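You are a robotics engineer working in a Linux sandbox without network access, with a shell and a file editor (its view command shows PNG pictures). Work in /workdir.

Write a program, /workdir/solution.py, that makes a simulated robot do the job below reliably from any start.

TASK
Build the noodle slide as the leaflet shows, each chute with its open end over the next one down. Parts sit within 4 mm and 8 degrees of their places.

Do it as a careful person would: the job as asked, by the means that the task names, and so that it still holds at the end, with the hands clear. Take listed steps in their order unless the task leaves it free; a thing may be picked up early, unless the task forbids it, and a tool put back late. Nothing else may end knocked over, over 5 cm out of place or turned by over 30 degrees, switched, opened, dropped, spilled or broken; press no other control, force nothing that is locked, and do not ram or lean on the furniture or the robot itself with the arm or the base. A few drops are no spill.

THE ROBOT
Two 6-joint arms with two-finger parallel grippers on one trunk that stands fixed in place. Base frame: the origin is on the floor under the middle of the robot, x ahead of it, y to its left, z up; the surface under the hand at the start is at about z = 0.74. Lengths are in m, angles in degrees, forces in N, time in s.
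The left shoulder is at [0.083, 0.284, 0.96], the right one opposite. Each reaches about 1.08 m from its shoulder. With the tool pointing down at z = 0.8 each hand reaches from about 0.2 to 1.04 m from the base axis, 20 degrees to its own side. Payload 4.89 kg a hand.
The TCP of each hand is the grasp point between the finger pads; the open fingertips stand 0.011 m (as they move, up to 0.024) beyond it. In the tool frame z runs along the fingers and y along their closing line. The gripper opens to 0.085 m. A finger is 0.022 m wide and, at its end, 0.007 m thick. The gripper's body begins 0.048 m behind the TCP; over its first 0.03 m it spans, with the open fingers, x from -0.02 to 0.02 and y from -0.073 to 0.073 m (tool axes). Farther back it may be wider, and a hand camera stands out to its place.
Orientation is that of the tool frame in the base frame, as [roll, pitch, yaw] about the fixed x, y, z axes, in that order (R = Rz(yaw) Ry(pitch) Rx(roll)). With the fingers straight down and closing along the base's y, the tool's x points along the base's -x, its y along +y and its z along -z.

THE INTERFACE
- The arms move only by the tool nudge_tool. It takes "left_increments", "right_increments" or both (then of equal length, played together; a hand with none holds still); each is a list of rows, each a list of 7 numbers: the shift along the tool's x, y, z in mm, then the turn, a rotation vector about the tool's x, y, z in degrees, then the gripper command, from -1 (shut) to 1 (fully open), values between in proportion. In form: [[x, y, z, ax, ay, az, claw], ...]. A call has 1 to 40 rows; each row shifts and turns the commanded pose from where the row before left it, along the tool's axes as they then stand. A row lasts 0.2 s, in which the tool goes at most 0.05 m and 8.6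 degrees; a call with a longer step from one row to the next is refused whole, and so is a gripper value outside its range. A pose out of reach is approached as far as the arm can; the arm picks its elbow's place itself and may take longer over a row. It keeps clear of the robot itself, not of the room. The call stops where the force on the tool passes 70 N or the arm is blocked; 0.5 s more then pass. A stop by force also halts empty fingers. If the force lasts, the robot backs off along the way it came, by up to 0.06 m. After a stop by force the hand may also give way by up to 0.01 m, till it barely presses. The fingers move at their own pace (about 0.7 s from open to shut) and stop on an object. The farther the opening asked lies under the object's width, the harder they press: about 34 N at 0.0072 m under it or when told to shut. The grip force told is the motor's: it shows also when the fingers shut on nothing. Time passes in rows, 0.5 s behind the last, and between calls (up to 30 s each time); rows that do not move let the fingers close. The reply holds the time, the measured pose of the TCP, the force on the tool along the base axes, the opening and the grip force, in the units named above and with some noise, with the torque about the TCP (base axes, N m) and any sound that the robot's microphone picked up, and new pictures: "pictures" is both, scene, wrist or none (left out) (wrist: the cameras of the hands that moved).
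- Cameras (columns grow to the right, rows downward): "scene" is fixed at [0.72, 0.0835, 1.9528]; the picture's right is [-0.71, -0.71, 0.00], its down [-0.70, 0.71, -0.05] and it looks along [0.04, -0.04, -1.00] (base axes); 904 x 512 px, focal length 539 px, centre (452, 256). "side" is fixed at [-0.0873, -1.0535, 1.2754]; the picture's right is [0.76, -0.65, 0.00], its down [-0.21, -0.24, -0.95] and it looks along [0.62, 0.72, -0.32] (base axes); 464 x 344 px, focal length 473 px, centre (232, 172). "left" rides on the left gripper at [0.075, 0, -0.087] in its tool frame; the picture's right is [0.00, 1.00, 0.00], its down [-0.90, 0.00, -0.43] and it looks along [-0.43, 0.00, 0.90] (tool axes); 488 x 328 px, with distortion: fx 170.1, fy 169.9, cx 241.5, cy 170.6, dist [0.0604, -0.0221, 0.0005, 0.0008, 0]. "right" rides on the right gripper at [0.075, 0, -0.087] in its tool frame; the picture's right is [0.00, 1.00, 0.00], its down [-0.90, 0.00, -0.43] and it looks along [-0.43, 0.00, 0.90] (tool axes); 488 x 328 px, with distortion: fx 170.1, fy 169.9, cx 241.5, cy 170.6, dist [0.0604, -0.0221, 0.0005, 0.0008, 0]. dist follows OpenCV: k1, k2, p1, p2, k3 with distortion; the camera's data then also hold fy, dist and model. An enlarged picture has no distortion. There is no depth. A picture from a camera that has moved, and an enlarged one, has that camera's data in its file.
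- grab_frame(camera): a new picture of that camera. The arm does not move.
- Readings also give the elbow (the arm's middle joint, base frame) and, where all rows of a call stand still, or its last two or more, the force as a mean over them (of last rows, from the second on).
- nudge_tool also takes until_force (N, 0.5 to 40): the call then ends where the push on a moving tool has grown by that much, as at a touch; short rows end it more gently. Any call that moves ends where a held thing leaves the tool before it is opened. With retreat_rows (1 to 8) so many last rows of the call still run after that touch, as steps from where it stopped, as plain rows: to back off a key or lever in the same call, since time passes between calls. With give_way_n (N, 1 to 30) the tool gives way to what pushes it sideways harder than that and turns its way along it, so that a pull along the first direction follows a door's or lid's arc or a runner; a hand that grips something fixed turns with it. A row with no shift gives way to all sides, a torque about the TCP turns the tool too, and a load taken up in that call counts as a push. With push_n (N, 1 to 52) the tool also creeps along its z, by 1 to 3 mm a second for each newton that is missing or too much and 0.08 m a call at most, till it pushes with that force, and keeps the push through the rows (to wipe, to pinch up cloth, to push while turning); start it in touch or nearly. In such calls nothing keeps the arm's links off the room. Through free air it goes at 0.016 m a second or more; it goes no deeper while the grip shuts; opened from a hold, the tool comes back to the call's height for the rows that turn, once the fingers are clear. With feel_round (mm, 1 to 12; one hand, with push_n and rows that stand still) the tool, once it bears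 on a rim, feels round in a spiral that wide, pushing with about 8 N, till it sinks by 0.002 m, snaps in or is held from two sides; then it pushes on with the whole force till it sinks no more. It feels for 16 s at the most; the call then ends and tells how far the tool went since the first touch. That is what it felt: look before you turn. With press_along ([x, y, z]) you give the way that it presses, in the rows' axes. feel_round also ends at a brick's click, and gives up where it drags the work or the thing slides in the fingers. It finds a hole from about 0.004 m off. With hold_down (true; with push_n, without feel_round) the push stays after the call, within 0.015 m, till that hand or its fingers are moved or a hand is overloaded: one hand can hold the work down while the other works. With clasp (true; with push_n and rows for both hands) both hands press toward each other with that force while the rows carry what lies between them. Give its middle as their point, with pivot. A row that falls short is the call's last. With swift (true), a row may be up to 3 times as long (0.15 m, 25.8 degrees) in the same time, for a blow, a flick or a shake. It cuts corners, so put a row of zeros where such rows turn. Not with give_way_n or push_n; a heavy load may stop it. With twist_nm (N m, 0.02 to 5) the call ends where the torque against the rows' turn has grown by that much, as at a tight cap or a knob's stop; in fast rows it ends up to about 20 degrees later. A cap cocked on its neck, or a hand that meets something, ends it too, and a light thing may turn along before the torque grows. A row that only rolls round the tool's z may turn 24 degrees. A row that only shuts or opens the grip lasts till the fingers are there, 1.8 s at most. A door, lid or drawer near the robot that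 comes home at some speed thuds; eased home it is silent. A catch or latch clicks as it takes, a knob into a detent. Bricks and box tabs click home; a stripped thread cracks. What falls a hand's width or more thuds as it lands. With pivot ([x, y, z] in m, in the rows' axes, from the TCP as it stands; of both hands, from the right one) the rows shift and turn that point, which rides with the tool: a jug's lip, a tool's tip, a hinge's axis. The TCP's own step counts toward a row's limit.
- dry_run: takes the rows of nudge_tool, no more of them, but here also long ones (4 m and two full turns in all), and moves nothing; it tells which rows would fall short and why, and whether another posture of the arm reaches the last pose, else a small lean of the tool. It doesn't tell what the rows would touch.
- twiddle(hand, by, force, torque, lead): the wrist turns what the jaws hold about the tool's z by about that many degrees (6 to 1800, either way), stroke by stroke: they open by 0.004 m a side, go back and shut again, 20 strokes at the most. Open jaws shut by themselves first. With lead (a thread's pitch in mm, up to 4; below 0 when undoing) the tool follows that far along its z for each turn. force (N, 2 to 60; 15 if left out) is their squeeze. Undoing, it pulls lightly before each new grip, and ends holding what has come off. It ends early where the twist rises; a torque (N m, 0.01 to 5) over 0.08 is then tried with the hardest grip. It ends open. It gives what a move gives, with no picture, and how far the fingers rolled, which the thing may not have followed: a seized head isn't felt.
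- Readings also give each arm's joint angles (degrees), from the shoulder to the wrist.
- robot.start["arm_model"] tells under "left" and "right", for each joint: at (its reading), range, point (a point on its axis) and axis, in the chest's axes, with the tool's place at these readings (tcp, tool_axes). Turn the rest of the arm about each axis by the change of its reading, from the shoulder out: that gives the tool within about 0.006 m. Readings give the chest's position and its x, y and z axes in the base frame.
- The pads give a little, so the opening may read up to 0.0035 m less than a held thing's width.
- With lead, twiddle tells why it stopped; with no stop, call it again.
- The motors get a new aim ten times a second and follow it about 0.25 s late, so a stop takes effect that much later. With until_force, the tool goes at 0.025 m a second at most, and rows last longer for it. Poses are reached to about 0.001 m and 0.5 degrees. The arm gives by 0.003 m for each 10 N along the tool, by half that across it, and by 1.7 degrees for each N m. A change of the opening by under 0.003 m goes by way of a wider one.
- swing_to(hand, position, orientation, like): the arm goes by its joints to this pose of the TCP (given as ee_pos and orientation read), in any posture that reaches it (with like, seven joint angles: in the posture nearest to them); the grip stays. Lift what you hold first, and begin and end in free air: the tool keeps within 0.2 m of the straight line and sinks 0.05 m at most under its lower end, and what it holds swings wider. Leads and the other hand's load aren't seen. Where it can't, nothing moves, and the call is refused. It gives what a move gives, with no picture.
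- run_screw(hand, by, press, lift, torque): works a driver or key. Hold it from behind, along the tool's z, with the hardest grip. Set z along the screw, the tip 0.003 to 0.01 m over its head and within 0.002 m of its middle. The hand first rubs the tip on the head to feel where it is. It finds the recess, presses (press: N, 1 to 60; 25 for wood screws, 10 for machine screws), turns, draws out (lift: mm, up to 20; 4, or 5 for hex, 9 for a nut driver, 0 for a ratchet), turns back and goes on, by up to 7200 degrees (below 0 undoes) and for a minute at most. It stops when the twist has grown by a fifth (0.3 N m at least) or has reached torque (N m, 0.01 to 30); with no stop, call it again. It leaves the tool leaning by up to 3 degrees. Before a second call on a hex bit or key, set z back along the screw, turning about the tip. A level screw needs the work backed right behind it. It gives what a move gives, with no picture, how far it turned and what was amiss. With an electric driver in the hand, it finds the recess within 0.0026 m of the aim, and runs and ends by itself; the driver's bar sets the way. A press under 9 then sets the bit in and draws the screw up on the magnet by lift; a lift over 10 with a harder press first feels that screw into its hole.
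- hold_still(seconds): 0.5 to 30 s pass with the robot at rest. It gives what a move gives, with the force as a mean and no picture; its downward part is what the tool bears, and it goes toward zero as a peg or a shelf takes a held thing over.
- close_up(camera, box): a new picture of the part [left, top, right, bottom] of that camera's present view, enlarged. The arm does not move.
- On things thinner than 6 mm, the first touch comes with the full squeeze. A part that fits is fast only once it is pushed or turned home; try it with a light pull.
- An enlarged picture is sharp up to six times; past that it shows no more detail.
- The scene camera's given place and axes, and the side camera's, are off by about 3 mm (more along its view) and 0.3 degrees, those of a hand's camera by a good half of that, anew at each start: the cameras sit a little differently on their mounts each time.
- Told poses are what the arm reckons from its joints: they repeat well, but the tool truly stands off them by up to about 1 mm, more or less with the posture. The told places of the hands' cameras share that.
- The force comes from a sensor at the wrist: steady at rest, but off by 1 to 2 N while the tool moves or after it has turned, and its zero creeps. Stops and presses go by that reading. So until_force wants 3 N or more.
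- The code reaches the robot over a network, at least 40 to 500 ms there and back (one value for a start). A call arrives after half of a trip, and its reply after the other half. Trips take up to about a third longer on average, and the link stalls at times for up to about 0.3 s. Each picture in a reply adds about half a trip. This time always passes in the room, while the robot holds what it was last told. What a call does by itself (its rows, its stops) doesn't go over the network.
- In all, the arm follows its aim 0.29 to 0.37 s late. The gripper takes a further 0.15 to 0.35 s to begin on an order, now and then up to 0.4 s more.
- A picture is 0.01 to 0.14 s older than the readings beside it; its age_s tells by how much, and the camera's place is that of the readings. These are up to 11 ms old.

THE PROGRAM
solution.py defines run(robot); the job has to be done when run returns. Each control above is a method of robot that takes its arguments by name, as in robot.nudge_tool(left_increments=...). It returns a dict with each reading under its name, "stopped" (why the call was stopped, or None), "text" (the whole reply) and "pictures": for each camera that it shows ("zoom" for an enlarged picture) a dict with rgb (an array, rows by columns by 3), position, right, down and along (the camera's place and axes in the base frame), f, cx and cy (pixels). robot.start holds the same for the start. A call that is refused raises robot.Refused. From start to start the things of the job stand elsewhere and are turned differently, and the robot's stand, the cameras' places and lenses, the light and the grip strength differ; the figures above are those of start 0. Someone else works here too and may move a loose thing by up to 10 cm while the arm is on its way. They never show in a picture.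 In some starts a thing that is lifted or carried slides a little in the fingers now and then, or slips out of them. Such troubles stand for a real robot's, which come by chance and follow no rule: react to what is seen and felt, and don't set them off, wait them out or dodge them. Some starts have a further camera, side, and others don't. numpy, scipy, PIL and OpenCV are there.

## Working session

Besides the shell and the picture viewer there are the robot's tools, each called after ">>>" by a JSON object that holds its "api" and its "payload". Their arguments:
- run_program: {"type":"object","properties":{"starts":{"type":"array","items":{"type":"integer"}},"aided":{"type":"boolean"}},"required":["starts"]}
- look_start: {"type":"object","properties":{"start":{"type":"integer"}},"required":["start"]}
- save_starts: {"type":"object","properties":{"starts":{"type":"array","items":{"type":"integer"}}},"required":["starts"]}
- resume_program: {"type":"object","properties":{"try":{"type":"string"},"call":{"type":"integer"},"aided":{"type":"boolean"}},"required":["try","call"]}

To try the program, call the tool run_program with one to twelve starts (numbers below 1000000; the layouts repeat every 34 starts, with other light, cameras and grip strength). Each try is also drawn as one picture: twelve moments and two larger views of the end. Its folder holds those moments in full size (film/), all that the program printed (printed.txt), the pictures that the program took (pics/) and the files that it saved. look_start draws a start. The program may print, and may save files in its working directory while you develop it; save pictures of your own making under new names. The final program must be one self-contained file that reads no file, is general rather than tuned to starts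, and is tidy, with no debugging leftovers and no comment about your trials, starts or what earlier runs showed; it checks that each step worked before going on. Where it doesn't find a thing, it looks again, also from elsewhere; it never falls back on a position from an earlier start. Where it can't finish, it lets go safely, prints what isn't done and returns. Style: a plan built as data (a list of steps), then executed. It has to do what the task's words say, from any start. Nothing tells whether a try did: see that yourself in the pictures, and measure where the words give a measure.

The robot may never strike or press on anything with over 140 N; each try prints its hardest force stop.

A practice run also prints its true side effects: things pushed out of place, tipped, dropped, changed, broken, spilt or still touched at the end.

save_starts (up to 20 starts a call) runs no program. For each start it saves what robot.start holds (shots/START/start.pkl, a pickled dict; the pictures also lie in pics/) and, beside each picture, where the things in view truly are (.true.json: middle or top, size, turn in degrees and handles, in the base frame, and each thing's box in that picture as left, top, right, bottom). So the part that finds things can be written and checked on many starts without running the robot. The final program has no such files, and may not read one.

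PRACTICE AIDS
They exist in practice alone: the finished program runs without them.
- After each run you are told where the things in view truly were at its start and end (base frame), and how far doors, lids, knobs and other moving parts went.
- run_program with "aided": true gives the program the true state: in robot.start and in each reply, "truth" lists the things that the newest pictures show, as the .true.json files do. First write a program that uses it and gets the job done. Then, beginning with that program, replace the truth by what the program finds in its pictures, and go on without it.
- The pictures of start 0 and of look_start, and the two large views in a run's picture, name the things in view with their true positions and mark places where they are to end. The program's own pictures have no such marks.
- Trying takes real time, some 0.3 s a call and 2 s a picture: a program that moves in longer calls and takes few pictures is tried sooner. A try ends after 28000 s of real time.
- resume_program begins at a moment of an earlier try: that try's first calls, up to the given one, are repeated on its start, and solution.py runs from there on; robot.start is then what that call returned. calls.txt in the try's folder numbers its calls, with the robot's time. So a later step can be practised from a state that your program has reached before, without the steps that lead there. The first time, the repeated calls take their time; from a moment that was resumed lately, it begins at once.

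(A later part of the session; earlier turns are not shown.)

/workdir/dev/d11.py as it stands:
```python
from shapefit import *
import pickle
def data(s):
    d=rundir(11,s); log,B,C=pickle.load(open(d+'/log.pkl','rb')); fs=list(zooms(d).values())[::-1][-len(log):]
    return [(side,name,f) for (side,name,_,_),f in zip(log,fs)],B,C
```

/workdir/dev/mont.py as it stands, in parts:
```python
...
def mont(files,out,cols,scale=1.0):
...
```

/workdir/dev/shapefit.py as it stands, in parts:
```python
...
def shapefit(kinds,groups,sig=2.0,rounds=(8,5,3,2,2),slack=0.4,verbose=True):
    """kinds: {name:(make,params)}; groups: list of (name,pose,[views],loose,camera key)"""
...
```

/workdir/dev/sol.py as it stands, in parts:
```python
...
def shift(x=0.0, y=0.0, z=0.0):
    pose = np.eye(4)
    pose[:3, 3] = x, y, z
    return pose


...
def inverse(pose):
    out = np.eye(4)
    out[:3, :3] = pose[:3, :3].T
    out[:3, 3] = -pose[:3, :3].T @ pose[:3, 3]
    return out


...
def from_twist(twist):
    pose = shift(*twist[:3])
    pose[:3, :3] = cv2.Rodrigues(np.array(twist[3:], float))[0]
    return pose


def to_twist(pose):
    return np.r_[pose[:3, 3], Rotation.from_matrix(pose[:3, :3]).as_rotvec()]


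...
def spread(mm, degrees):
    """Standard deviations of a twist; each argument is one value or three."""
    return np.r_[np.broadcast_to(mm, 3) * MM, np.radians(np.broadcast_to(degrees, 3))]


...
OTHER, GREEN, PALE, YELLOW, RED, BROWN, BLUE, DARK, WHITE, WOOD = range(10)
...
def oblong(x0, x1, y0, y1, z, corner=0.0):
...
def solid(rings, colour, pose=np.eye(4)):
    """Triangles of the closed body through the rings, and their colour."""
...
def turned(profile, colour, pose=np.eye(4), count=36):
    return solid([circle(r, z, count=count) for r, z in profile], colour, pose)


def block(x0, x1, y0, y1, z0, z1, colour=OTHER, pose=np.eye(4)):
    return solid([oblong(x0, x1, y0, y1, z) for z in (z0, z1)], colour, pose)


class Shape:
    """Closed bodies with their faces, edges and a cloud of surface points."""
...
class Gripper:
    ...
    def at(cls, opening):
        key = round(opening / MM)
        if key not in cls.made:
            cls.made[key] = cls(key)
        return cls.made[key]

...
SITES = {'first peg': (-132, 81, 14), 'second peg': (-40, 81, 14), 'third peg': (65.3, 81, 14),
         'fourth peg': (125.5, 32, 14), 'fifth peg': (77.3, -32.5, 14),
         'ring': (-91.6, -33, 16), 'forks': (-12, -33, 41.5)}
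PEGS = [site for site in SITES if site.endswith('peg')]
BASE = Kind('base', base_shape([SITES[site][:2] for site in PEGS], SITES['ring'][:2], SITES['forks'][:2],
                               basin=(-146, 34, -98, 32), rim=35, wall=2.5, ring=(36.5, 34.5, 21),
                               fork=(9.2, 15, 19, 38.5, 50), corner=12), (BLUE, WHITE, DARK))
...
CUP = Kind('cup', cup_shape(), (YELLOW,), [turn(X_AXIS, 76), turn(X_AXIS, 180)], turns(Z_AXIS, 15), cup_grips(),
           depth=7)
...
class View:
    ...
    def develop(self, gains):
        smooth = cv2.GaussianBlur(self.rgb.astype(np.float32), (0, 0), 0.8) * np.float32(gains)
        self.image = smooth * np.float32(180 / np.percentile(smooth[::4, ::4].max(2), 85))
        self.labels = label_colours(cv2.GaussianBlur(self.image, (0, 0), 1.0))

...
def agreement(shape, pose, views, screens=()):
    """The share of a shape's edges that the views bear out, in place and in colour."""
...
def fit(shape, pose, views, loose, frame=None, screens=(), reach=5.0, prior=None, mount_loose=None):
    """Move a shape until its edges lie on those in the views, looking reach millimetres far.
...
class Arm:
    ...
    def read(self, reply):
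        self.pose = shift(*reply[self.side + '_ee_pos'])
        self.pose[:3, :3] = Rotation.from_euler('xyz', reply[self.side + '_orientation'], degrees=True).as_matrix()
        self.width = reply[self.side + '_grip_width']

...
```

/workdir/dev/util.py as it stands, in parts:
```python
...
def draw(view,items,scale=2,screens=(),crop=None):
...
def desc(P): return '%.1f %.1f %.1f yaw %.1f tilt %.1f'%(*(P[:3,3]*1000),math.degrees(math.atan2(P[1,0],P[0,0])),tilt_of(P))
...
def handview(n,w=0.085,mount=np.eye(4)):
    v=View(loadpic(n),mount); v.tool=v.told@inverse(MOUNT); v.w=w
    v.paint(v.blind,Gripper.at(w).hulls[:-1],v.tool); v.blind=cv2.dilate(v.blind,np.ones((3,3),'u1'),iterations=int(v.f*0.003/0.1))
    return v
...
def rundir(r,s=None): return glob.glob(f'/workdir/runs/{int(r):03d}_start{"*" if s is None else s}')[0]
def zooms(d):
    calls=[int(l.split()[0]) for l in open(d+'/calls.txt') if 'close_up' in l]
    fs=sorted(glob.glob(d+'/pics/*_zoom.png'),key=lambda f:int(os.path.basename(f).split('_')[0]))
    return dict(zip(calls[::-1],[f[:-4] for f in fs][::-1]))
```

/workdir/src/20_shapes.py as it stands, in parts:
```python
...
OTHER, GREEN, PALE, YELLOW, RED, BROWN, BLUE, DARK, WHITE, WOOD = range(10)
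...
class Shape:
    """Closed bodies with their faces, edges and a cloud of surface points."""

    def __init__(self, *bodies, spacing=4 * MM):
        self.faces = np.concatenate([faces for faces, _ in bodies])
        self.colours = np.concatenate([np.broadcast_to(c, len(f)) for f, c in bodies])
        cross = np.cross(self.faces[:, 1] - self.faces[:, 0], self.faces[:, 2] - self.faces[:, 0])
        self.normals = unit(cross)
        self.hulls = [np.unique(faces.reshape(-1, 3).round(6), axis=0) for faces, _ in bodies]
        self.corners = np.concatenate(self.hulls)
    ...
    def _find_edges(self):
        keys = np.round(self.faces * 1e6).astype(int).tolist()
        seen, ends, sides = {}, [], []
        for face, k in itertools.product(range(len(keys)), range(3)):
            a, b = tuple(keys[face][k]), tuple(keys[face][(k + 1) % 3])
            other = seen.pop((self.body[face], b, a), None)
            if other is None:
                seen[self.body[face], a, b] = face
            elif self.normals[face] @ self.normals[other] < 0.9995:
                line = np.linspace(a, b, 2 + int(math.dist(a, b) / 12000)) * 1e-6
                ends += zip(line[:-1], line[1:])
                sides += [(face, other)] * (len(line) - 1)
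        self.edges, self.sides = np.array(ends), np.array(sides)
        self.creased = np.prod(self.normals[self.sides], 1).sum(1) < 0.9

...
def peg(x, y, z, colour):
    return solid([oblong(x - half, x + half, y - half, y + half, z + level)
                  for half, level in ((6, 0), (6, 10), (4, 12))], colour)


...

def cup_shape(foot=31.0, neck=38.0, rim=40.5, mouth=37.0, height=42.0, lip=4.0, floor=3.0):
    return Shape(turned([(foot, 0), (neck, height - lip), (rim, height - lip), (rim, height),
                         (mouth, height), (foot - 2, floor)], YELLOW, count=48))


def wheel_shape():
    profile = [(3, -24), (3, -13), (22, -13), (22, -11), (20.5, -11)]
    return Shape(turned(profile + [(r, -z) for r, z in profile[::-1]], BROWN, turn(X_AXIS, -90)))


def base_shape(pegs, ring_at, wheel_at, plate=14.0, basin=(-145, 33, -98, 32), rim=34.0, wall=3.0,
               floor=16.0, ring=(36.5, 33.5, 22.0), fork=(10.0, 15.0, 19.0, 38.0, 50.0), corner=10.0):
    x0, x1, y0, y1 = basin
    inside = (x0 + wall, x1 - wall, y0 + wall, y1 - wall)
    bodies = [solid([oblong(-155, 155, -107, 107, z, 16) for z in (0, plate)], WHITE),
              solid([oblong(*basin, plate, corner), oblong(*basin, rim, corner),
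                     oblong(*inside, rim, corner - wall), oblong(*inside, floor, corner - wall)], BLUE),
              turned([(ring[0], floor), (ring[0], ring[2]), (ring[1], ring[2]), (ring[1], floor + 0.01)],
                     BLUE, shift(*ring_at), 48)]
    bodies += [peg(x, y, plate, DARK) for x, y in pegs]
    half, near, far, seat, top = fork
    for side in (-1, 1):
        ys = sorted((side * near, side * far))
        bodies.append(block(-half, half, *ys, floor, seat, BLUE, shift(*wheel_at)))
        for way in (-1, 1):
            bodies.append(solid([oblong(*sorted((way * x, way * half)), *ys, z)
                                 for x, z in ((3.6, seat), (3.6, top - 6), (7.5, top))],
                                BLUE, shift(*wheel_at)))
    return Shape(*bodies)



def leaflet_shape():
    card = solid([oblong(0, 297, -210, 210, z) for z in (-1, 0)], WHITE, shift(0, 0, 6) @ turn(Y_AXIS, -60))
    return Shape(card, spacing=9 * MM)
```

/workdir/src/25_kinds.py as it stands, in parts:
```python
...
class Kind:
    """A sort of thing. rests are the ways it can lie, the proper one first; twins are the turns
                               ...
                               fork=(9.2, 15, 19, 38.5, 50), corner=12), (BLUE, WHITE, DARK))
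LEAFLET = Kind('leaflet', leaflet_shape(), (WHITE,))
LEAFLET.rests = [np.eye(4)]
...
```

View /workdir/dev/o.png

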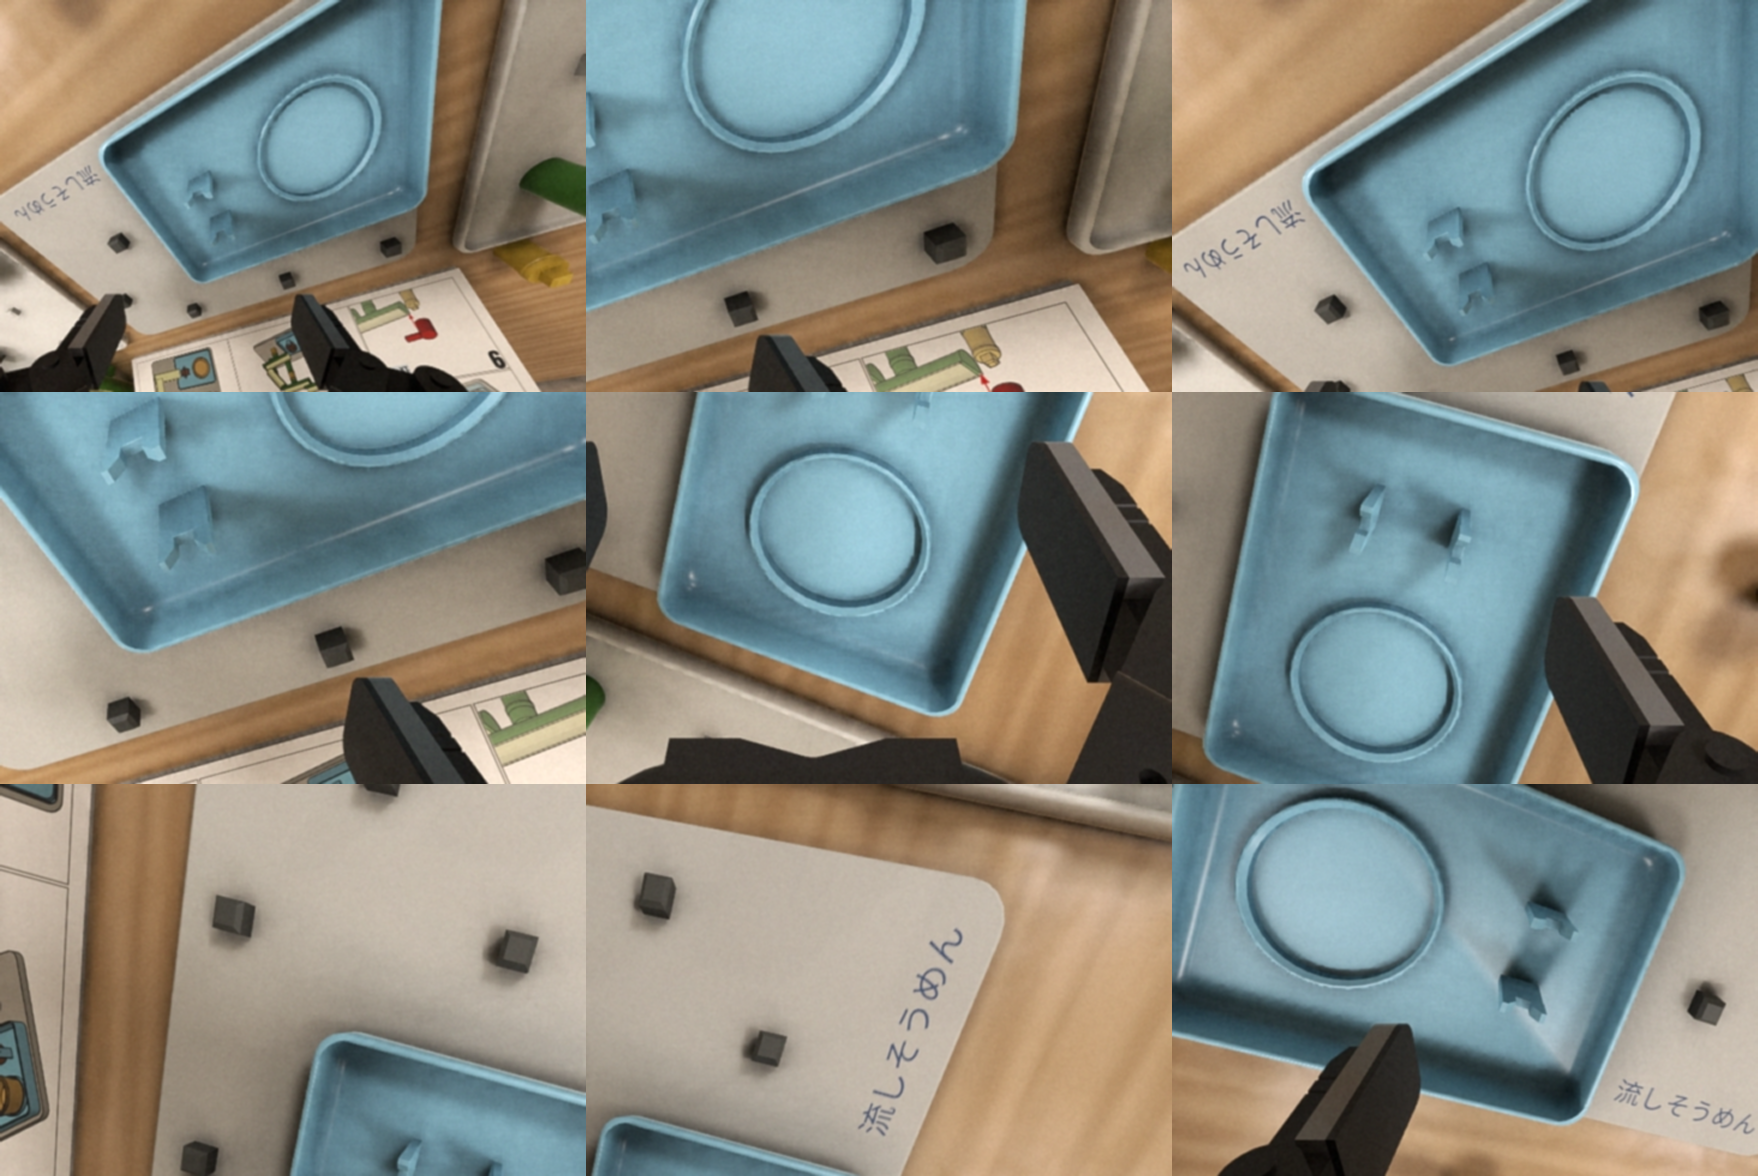

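```bash
cd /workdir; cat >> dev/d11.py <<'E'
def mk(**k):
    g=lambda *n:[k[x] for x in n]
    x0,x1,y0,y1=g('b0','b1','b2','b3'); c=k['corner']
    ring=lambda i,z:oblong(x0+i,x1-i,y0+i,y1-i,z,max(c-i,1))
    bodies=[solid([oblong(-k['hx'],k['hx'],-k['hy'],k['hy'],z,k['pc']) for z in (0,k['plate'])],WHITE),
      solid([ring(k['flare'],5),ring(0,k['rim']),ring(k['wall'],k['rim']),ring(k['wall']+k['flare'],8)],BLUE),
      turned([(k['r0'],k['floor']),(k['r0'],k['r2']),(k['r1'],k['r2']),(k['r1'],k['floor']+.01)],BLUE,shift(k['rx'],k['ry']),48)]
    for i in range(5):
        x,y=g(f'x{i}',f'y{i}')
        bodies.append(solid([oblong(x-h,x+h,y-h,y+h,z) for h,z in ((k['ph'],k['plate']),(k['ph'],k['pz1']),(k['ph2'],k['pz2']))],DARK))
    half,near,far,seat,top,slot,knee,mouth=g('half','near','far','seat','top','slot','knee','mouth'); W=shift(k['wx'],k['wy'])
    for side in (-1,1):
        ys=sorted((side*near,side*far))
        bodies.append(block(-half,half,*ys,k['floor'],seat,BLUE,W))
        for way in (-1,1):
            bodies.append(solid([oblong(*sorted((way*x,way*half)),*ys,z) for x,z in ((slot,seat),(slot,knee),(mouth,top))],BLUE,W))
    return Shape(*bodies,spacing=0.02)
pegs=[SITES[p][:2] for p in PEGS]
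par={**{f'x{i}':p[0] for i,p in enumerate(pegs)},**{f'y{i}':p[1] for i,p in enumerate(pegs)},**dict(rx=-91.6,ry=-33,wx=-12,wy=-33,b0=-146,b1=34,b2=-98,b3=32,rim=35,wall=2.5,floor=16,r0=37,r1=34,r2=21,
 half=9.2,near=15,far=19,seat=38,top=50,slot=3.6,knee=44,mouth=7.5,corner=12,flare=4,hx=155,hy=107,pc=16,plate=14,ph=6,ph2=4,pz1=24,pz2=26)}
def load(s,name='base'):
    L,B,C=data(s); G=[]
    for side in ('left','right'):
        vs=[handview(f) for sd,n,f in L if sd==side and n==name]
        for v in vs: v.develop((0.92,.99,1.11))
        G.append((side,vs))
    return G,B,C
E
cat > dev/t.py <<'E'
from d11 import *
groups=[]
for s in (0,5):
    G,B,C=load(s)
    for side,vs in G:
        vs=vs[::1]
        P=fit(BASE.shape,B,vs[::3],spread((10,10,.01),(.01,.01,2)),reach=12)
        groups.append(('base',P,vs[::2] if s else vs[1::2],spread((3,3,.05),(.01,.01,1)),f'{s}{side}'))
out,M=shapefit({'base':(mk,par)},groups,rounds=(10,8,5,4,3,2,2))
ims=[draw(v,[(S,P)],1.3) for v,S,P in out[40:80:5]+out[3:4]]
mont(ims,'dev/o.png',3,1)
E
time python3 dev/t.py
```

```text
base x0=-132.21(0.17) x1=-40.22(0.09) x2=64.91(0.10) x3=124.97(0.14) x4=76.94(0.10) y0=80.45(0.14) y1=80.47(0.11) y2=80.49(0.11) y3=32.43(0.07) y4=-31.64(0.06) rx=-90.02(0.11) ry=-34.68(0.06) wx=-12.17(0.07) wy=-31.62(0.06) b0=-146.00(0.16) b1=33.92(0.07) b2=-101.08(0.11) b3=31.15(0.06) rim=35.08(0.53) wall=2.72(0.02) floor=18.95(0.54) r0=37.84(0.05) r1=34.24(0.05) r2=19.25(0.54) half=9.05(0.05) near=15.53(0.04) far=19.41(0.05) seat=37.89(0.56) top=48.76(0.54) slot=3.40(0.06) knee=43.66(0.55) mouth=6.91(0.08) corner=12.15(0.12) flare=0.40(0.36) hx=154.37(0.16) hy=106.49(0.11) pc=17.38(0.23) plate=12.31(0.54) ph=5.91(0.02) ph2=4.12(0.04) pz1=22.33(0.54) pz2=24.70(0.54)
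    base 0left 879.2 -62.1 740.0 yaw -89.1 tilt 0.0 | 878.7 -61.7 740.0 yaw -89.5 tilt 0.0
    base 0right 878.1 -62.3 740.0 yaw -89.4 tilt 0.0 | 877.5 -61.9 740.0 yaw -89.0 tilt 0.0
    base 5left 849.8 49.2 740.0 yaw -88.3 tilt 0.0 | 849.1 49.6 740.0 yaw -87.9 tilt 0.0
    base 5right 849.3 49.3 740.0 yaw -88.5 tilt 0.0 | 848.5 50.1 740.0 yaw -87.8 tilt 0.0
0left [-2.3  -1.01 -1.52 -0.07 -0.07 -0.18]
0right [-0.66 -0.85 -0.85 -0.05 -0.04  0.07]
5left [-0.36 -0.06 -1.39 -0.11 -0.04 -0.06]
5right [ 0.08 -0.55 -0.55 -0.06 -0.25  0.23]
slack rms mm at 200 0.03450074054414339
real	0m18.501s
user	0m26.237s
sys	0m1.090s
```

View /workdir/dev/o.png

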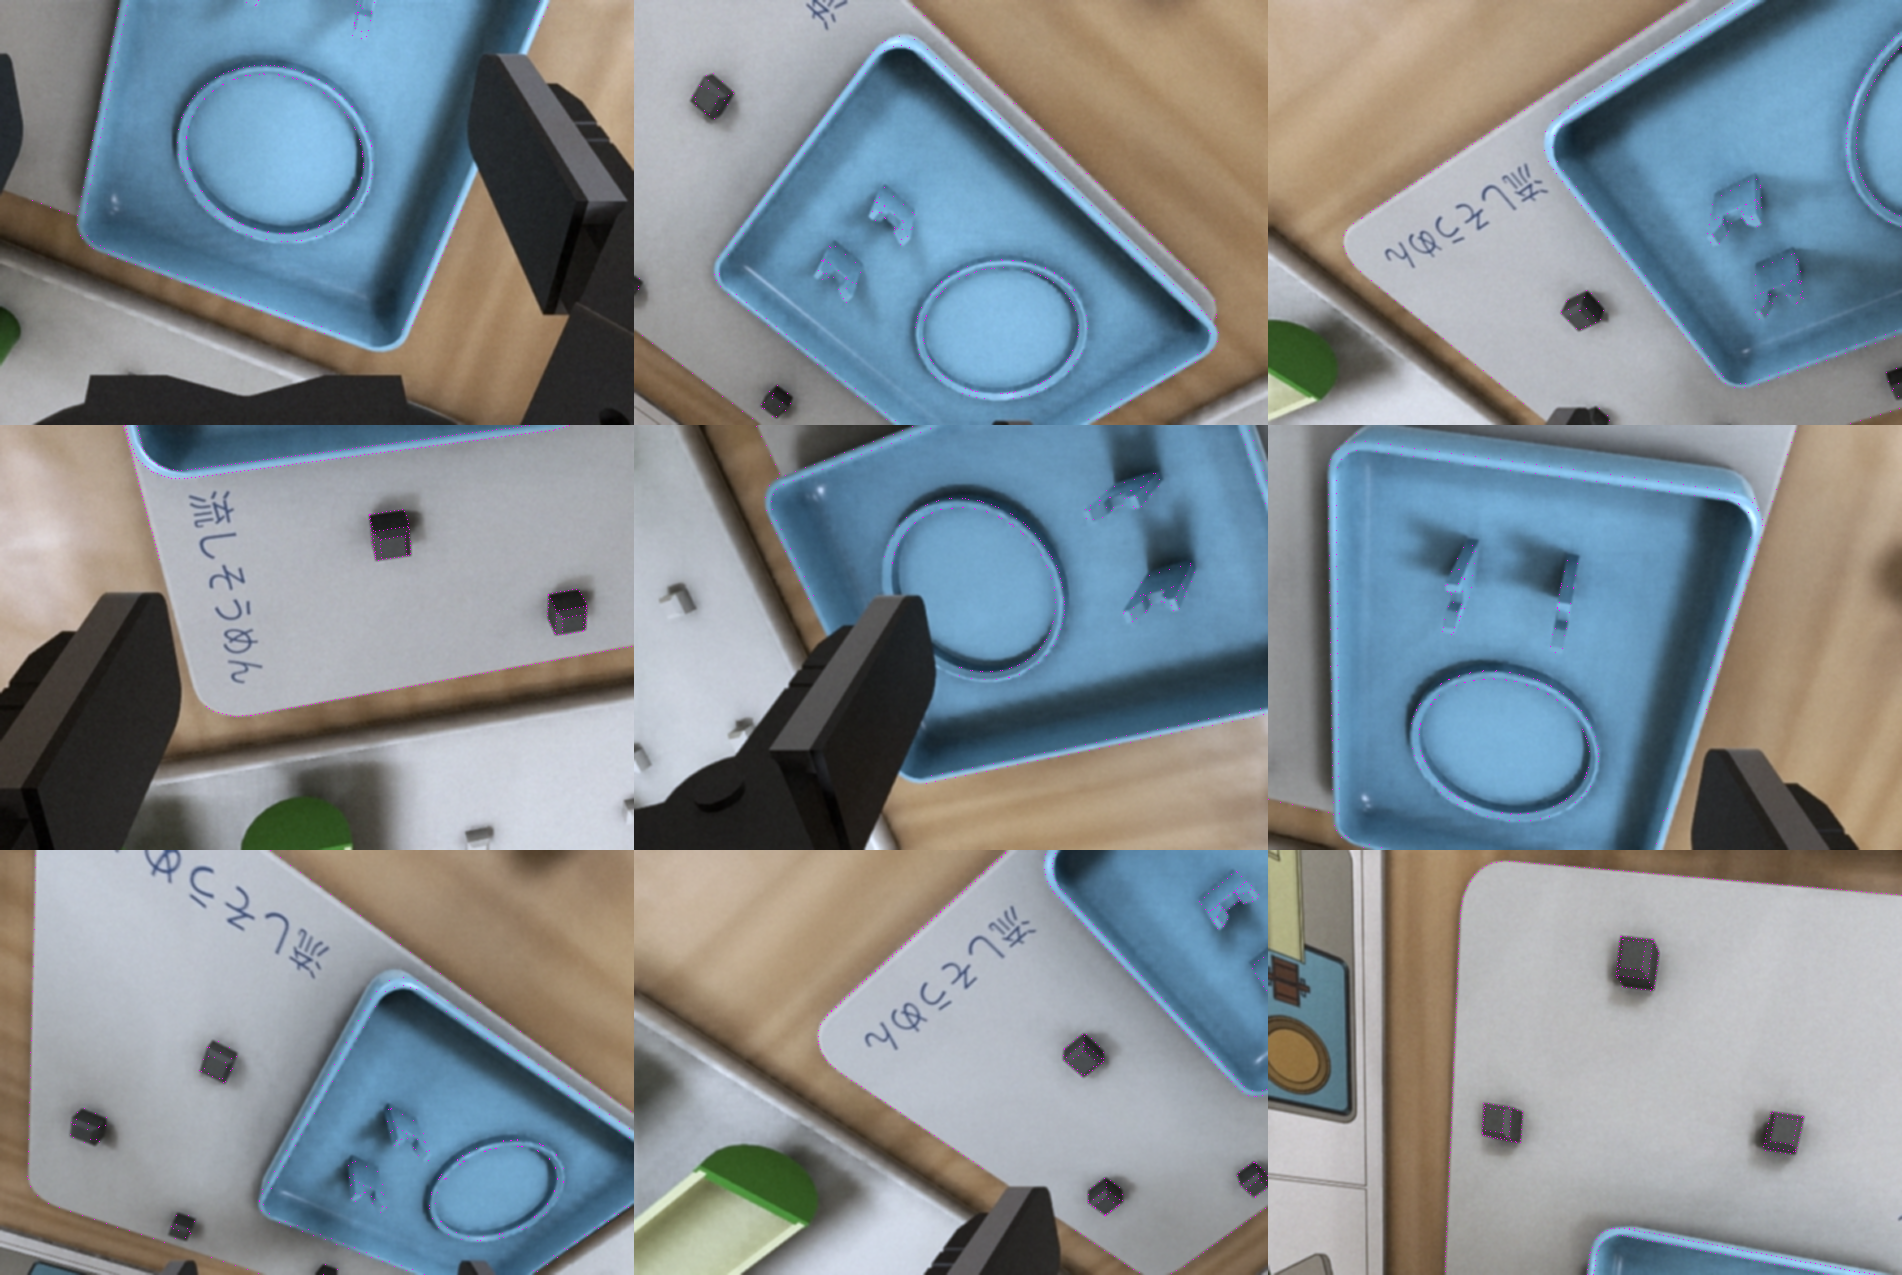

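```bash
cd /workdir; cat > dev/t.py <<'E'
from d11 import *
groups=[]
par.update(x0=-132.2,x1=-40.2,x2=65,x3=125,x4=77,y0=80.5,y1=80.5,y2=80.5,y3=32.5,y4=-31.6,rx=-90,ry=-34.7,wx=-12.2,wy=-31.6,b2=-101,b3=31,rim=36.5,r0=37.8,r1=34.2,r2=21.5,seat=39,top=50,knee=45,mouth=7,near=15.5,far=19.5,hx=154.5,hy=106.5,pc=17.5)
for k in ('plate','flare','floor'): par.pop(k)
cups=[]
for s in (0,5):
    G,B,C=load(s)
    for side,vs in G:
        P=fit(mk(**par,plate=14,flare=0,floor=16.5),B,vs[::3],spread((10,10,.01),(.01,.01,2)),reach=12)
        groups.append(('base',P,vs,spread((3,3,.05),(.01,.01,1)),f'{s}{side}'))
out,M=shapefit({'base':(lambda **k:mk(**k,plate=14,flare=0,floor=16.5),par)},groups,rounds=(8,5,3,2,2))
pickle.dump(M,open('dev/M11.pkl','wb'))
ims=[]
for s in (0,5):
    G,B,C=load(s,'cup')
    for side,vs in G:
        for v in vs: v.mount=from_twist(M[f'{s}{side}'])
        if vs:
            P=fit(CUP.shape,C,vs,spread(10,(.01,.01,.01)),reach=12);P=fit(CUP.shape,P,vs,spread(10,(.01,.01,.01)),reach=4); print(desc(P))
            ims+=[draw(v,[(CUP.shape,P)],2,crop=420) for v in vs]
mont(ims,'dev/o.png',4,1)
E
time python3 dev/t.py
```

```text
base x0=-132.10(0.12) x1=-40.16(0.07) x2=64.90(0.07) x3=124.91(0.10) x4=76.91(0.07) y0=80.32(0.10) y1=80.35(0.08) y2=80.37(0.08) y3=32.34(0.05) y4=-31.69(0.04) rx=-89.87(0.08) ry=-34.79(0.04) wx=-12.12(0.05) wy=-31.69(0.04) b0=-145.84(0.11) b1=33.89(0.05) b2=-100.87(0.08) b3=31.02(0.04) rim=37.25(0.06) wall=2.70(0.02) r0=37.88(0.03) r1=34.18(0.03) r2=21.47(0.07) half=9.05(0.03) near=15.47(0.03) far=19.43(0.03) seat=39.94(0.16) top=50.87(0.11) slot=3.40(0.04) knee=45.81(0.14) mouth=6.90(0.06) corner=12.03(0.09) hx=154.48(0.11) hy=106.54(0.08) pc=17.51(0.12) ph=5.90(0.02) ph2=4.12(0.03) pz1=24.32(0.07) pz2=26.72(0.07)
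    base 0left 878.8 -61.8 740.0 yaw -89.2 tilt 0.0 | 880.3 -62.3 740.0 yaw -90.0 tilt 0.0
    base 0right 877.7 -62.5 740.0 yaw -89.4 tilt 0.0 | 878.0 -62.1 740.0 yaw -89.5 tilt 0.0
    base 5left 849.4 49.5 740.0 yaw -88.5 tilt 0.0 | 850.0 49.9 740.0 yaw -88.5 tilt 0.0
    base 5right 848.9 49.0 740.0 yaw -88.5 tilt 0.0 | 849.0 49.5 740.0 yaw -88.2 tilt 0.0
0left [-2.21  0.07 -3.25 -0.04 -0.09 -0.14]
0right [-0.66  0.2  -2.59 -0.02 -0.04  0.07]
5left [-0.18  1.01 -3.12 -0.07 -0.11  0.14]
5right [ 0.13  0.41 -2.42 -0.05 -0.27  0.27]
slack rms mm at 200 0.0331134553648939
928.5 304.6 744.6 yaw 4.3 tilt 0.2
932.3 415.1 744.0 yaw -3.0 tilt 0.1
real	0m21.598s
user	0m34.630s
sys	0m1.461s
```

View /workdir/dev/o.png

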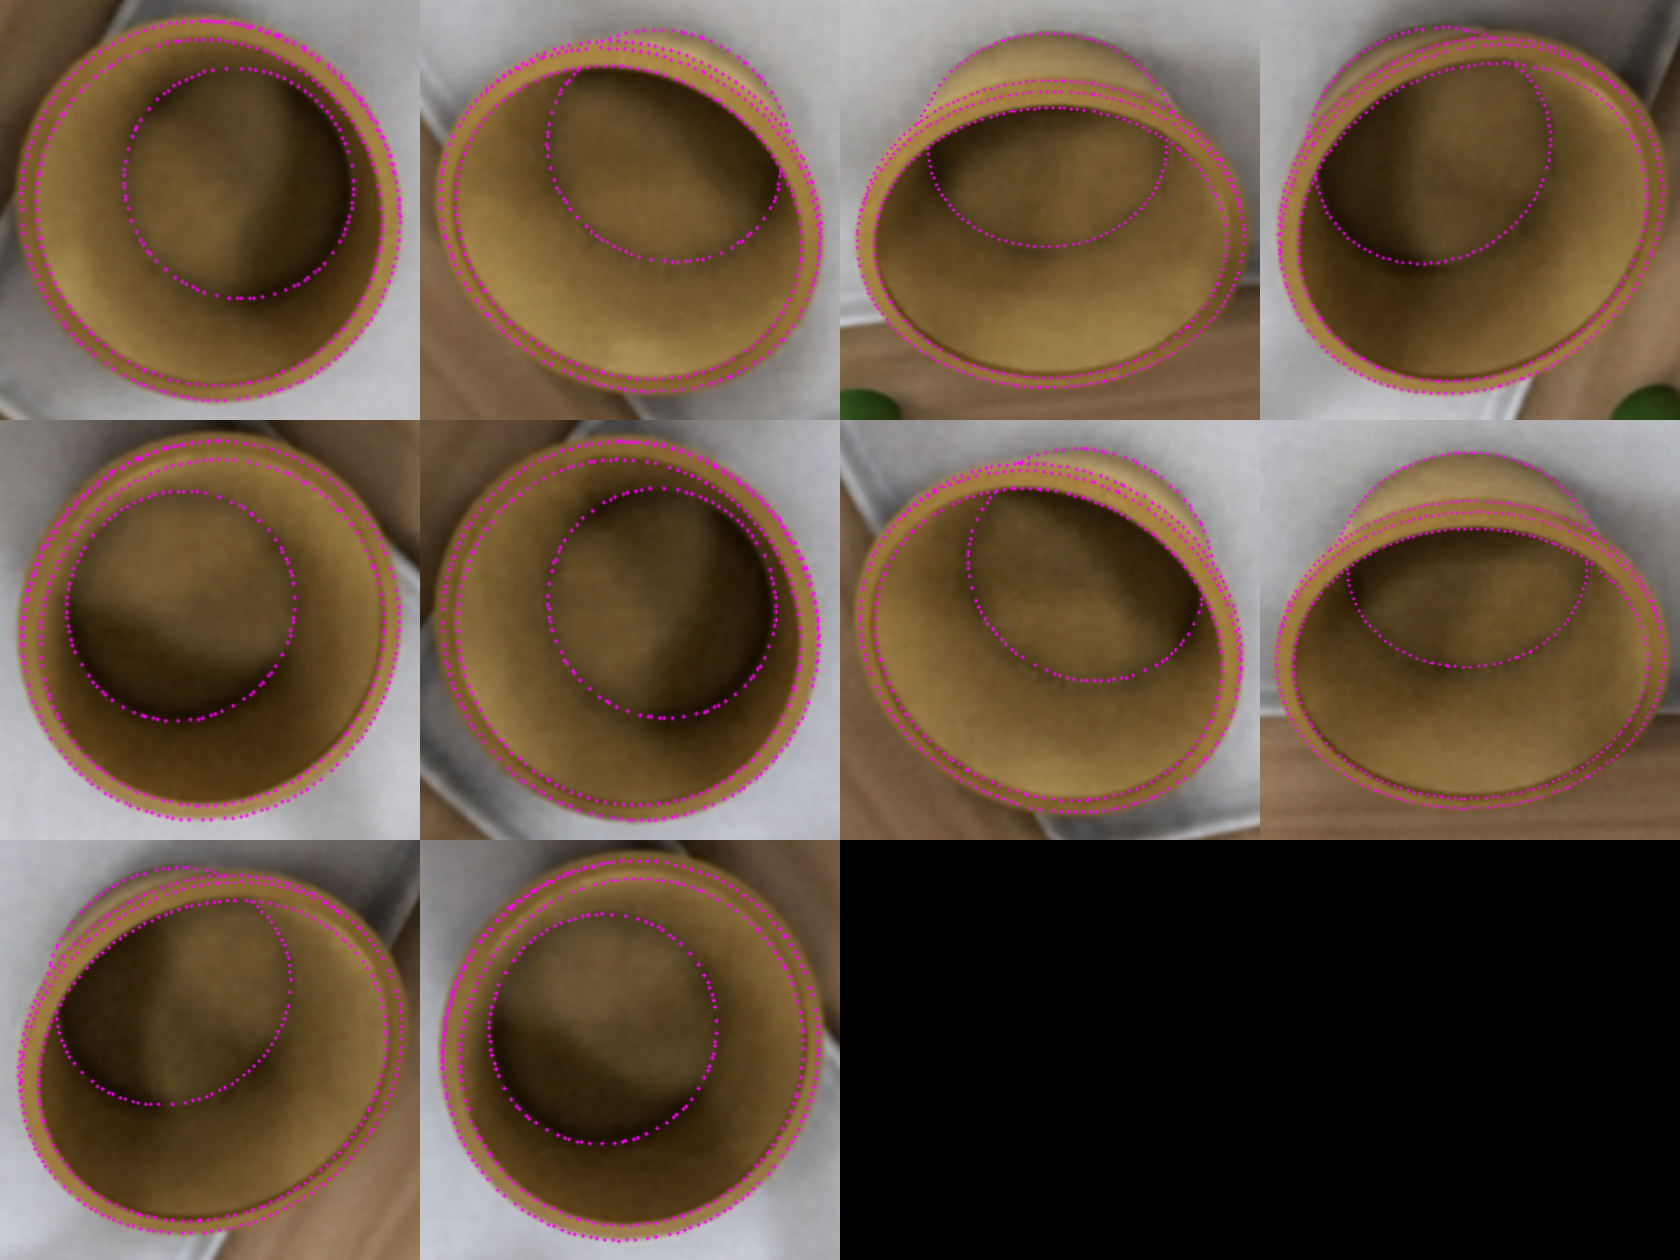

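```bash
cd /workdir; python3 - <<'E'
p='src/20_shapes.py'; s=open(p).read()
s=s.replace('''            elif self.normals[face] @ self.normals[other] < 0.9995:
''','''            elif self.normals[face] @ self.normals[other] < 0.9995 and (
                    self.normals[face] @ (self.faces[other] - self.faces[face]).sum(0) < 0):
''').replace('"""Closed bodies with their faces, edges and a cloud of surface points."""','"""Closed bodies with their faces, outward edges and a cloud of surface points."""')
a=s.index('def base_shape'); b=s.index('def leaflet_shape')
s=s[:a]+'''def base_shape(sites):
    basin = [oblong(-146 + inset, 34 - inset, -101 + inset, 31 - inset, z, 12 - inset)
             for inset, z in ((0, 12), (0, 36.5), (2.7, 36.5), (2.7, 16))]
    bodies = [solid([oblong(-154.5, 154.5, -106.5, 106.5, z, 17.5) for z in (0, 13.3)], WHITE), solid(basin, BLUE),
              turned([(37.9, 15), (37.9, 20.7), (34.2, 20.7), (34.2, 15.5)], BLUE, shift(*sites['ring'][:2]), 48)]
    bodies += [peg(*place, DARK) for site, place in sites.items() if site.endswith('peg')]
    forks = shift(*sites['forks'][:2])
    for ys in ((-19.5, -15.5), (15.5, 19.5)):
        bodies.append(block(-9, 9, *ys, 15, 39, BLUE, forks))
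        bodies += [solid([oblong(*sorted((way * x, way * 9)), *ys, z) for x, z in ((3.4, 39), (3.4, 45), (6.9, 50))],
                         BLUE, forks) for way in (-1, 1)]
    return Shape(*bodies)


'''+s[b:]
s=s.replace("((6, 0), (6, 10), (4, 12))","((6, 0), (6, 9.8), (4.1, 12))")
open(p,'w').write(s)
p='src/25_kinds.py'; s=open(p).read()
a=s.index('SITES = '); b=s.index('LEAFLET = ')
s=s[:a]+'''SITES = {'first peg': (-132.1, 80.4, 14), 'second peg': (-40.1, 80.4, 14), 'third peg': (64.9, 80.4, 14),
         'fourth peg': (124.9, 32.4, 14), 'fifth peg': (76.9, -31.6, 14),
         'ring': (-89.9, -34.8, 16.5), 'forks': (-12.1, -31.6, 42)}
PEGS = [site for site in SITES if site.endswith('peg')]

BASE = Kind('base', base_shape(SITES), (BLUE, WHITE, DARK))
'''+s[b:]
open(p,'w').write(s)
E
cat > dev/t.py <<'E'
from d11 import *
groups=[]
for s in (0,5):
    G,B,C=load(s); H,_,_=load(s,'cup')
    for (side,vs),(_,cs) in zip(G,H):
        P=fit(BASE.shape,B,vs[::3],spread((10,10,.01),(.01,.01,2)),reach=12)
        groups.append(('base',P,vs[::2],spread((3,3,.05),(.01,.01,1)),f'{s}{side}'))
        if cs: groups.append(('cup',at(*((.9285,.3046) if s==0 else (.9323,.4151)),.744),cs,spread((3,3,.05),(.01,.01,1)),f'{s}{side}'))
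out,M=shapefit({'base':(lambda:BASE.shape,{}),'cup':(cup_shape,dict(foot=31,neck=38,rim=41.5,mouth=37.5,height=42,lip=4))},groups,rounds=(8,6,5,4,3,2,2))
ims=[draw(v,[(S,P)],2,crop=420) for v,S,P in out if S is not BASE.shape]
mont(ims[:8],'dev/o.png',4,1)
E
time python3 dev/t.py
```

```text
base 
cup foot=32.07(0.12) neck=38.21(1.22) rim=41.54(0.04) mouth=37.67(0.04) height=40.85(0.12) lip=3.92(0.21)
    base 0left 879.0 -61.9 740.0 yaw -89.3 tilt 0.0 | 880.7 -62.2 740.0 yaw -90.0 tilt 0.0
    cup 0left 929.4 304.9 744.0 yaw -0.1 tilt 0.0 | 928.5 304.6 744.0 yaw 0.0 tilt 0.0
    base 0right 877.8 -62.4 740.0 yaw -89.5 tilt 0.0 | 878.1 -62.0 740.0 yaw -89.5 tilt 0.0
    base 5left 849.5 49.4 740.0 yaw -88.6 tilt 0.0 | 850.0 50.0 740.0 yaw -88.4 tilt 0.0
    cup 5left 933.3 415.6 744.0 yaw -0.1 tilt 0.0 | 932.3 415.1 744.0 yaw 0.0 tilt 0.0
    base 5right 849.0 49.2 740.0 yaw -88.6 tilt 0.0 | 849.1 49.4 740.0 yaw -88.2 tilt 0.0
0left [-1.99 -0.42 -2.75 -0.08 -0.15 -0.07]
0right [-0.49 -0.24 -2.06 -0.04 -0.09  0.09]
5left [-0.01  0.72 -2.58 -0.07 -0.15  0.15]
5right [ 0.32  0.11 -1.68 -0.04 -0.32  0.33]
slack rms mm at 200 0.03484185695694727
real	0m10.336s
user	0m16.835s
sys	0m0.725s
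```

View /workdir/dev/o.png

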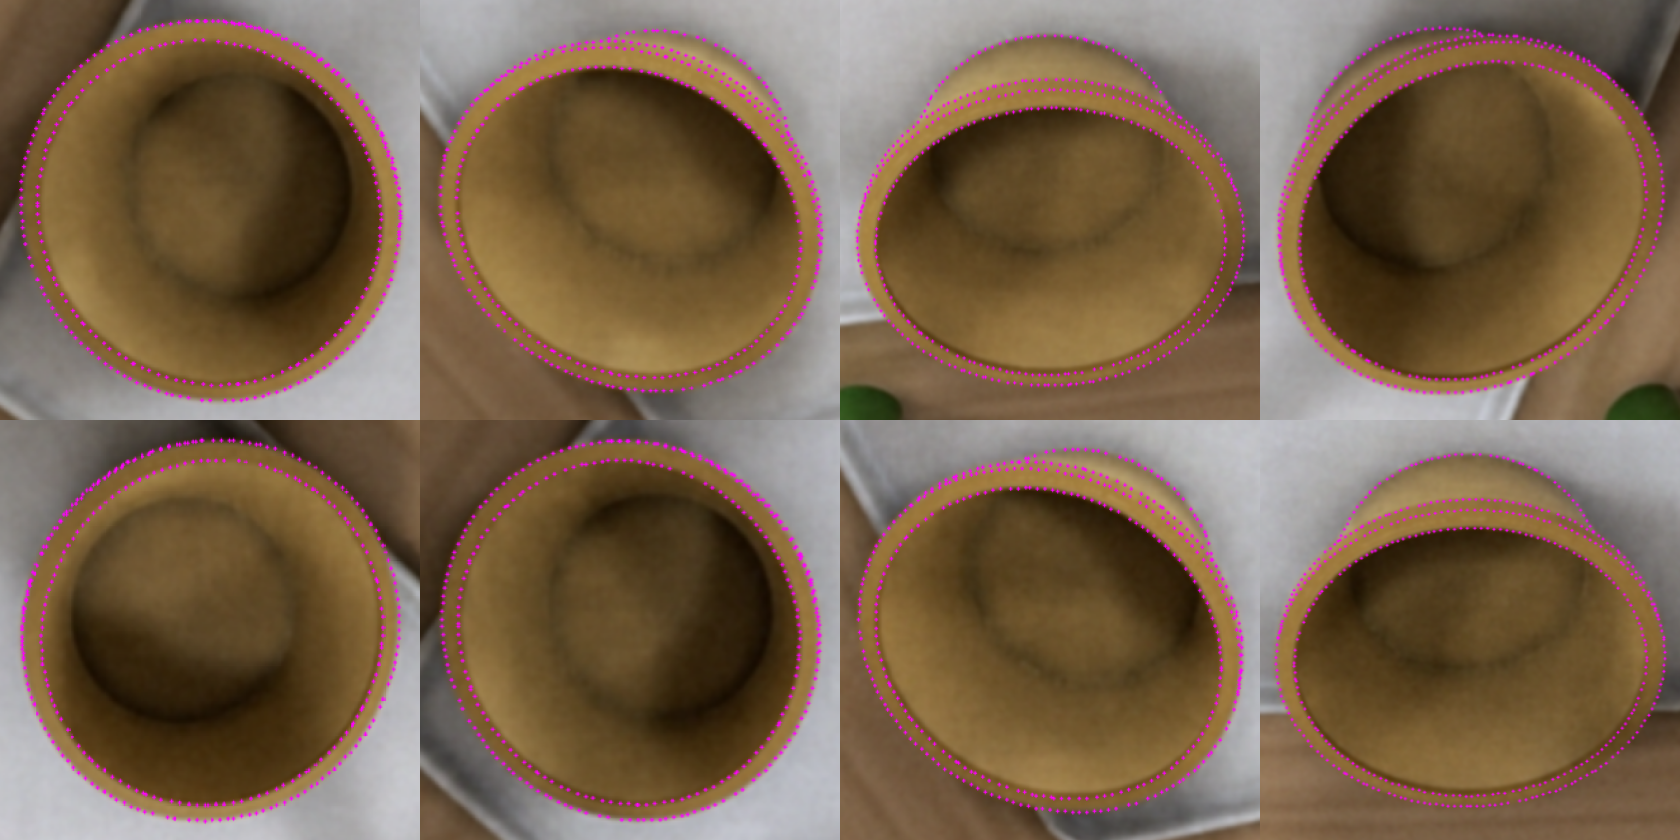

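```bash
cd /workdir; python3 - <<'E'
p='src/20_shapes.py'; s=open(p).read()
a=s.index('def cup_shape'); b=s.index('def wheel_shape')
s=s[:a]+'''def cup_shape():
    return Shape(turned([(32, 0), (39, 37), (41.5, 37), (41.5, 41), (37.7, 41), (30, 3)], YELLOW, count=48))


'''+s[b:]
open(p,'w').write(s)
E
cat > dev/t.py <<'E'
from d11 import *
Z=zooms(rundir(10)); B=at(.8815,-.063,.74,-90)
def cal(views,B):
    loose = spread((10, 10, 0.2), (0.02, 0.02, 2))
    pose = fit(BASE.shape, B, views, loose, reach=14)
    for r in (5,2):
        pose = fit(BASE.shape, pose, views, loose, mount_loose=spread((2, 2, 3), 0.2),reach=r,prior=B)
        print(desc(pose),np.round(to_twist(views[0].mount)*[1000,1000,1000,57,57,57],2),round(agreement(BASE.shape,pose,views),2))
    return pose,views[0].mount
for ns in ((12,14,16),(19,21,23)):
    vs=[handview(Z[n]) for n in ns]
    for v in vs: v.develop((.92,.99,1.11))
    P,M=cal(vs,B)
    if ns[0]==12: ML,PL=M,P
G,_,_=load(0)
for side,vs in G:
    for sel in ([0,2,4],):
        w=[vs[8*k+j] for k in sel for j in (0,3,4,7)]
        for v in w: v.mount=np.eye(4)
        cal(w,B)
v=handview(Z[66],.017,from_twist(np.array([-2,-.42,-2.75,-.08,-.15,-.07])/[1000,1000,1000,57,57,57]))
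B=at(.879,-.0619,.74,-89.3)
P=fit(CUP.shape,B@shift(-.09,-.035,.018),[v],spread(3,(3,3,.1)),reach=4); print(desc(inverse(B)@P))
P2=fit(CUP.shape,B@shift(-.09,-.035,.018),[v],spread(3,.1),reach=4); print(desc(inverse(B)@P2))
cv2.imwrite('dev/o.png',draw(v,[(CUP.shape,P),(BASE.shape,B)],2))
E
time python3 dev/t.py
```

```text
879.1 -62.1 740.0 yaw -89.4 tilt 0.0 [-1.43 -0.11 -2.46 -0.01 -0.29 -0.01] 0.69
879.1 -62.0 740.0 yaw -89.5 tilt 0.0 [-1.47 -0.46 -2.61 -0.08 -0.3   0.09] 0.69
878.0 -62.3 740.0 yaw -89.6 tilt 0.0 [ 0.04 -0.22 -1.67 -0.01 -0.17  0.12] 0.7
878.0 -62.3 740.0 yaw -89.6 tilt 0.0 [ 0.01 -0.21 -1.67 -0.01 -0.17  0.11] 0.7
879.0 -61.9 740.0 yaw -89.2 tilt 0.1 [-2.04 -0.37 -2.69 -0.08 -0.12 -0.13] 0.77
879.0 -61.9 740.0 yaw -89.3 tilt 0.1 [-2.05 -0.36 -2.69 -0.07 -0.12 -0.13] 0.77
877.8 -62.4 740.1 yaw -89.5 tilt 0.0 [-0.56 -0.14 -2.09 -0.04 -0.08  0.12] 0.76
877.8 -62.4 740.1 yaw -89.5 tilt 0.0 [-0.56 -0.13 -2.09 -0.04 -0.08  0.12] 0.76
-89.9 -32.7 15.4 yaw 0.0 tilt 0.4
-90.1 -32.6 15.5 yaw 0.0 tilt 0.0
real	0m4.309s
user	0m6.735s
sys	0m0.155s
```

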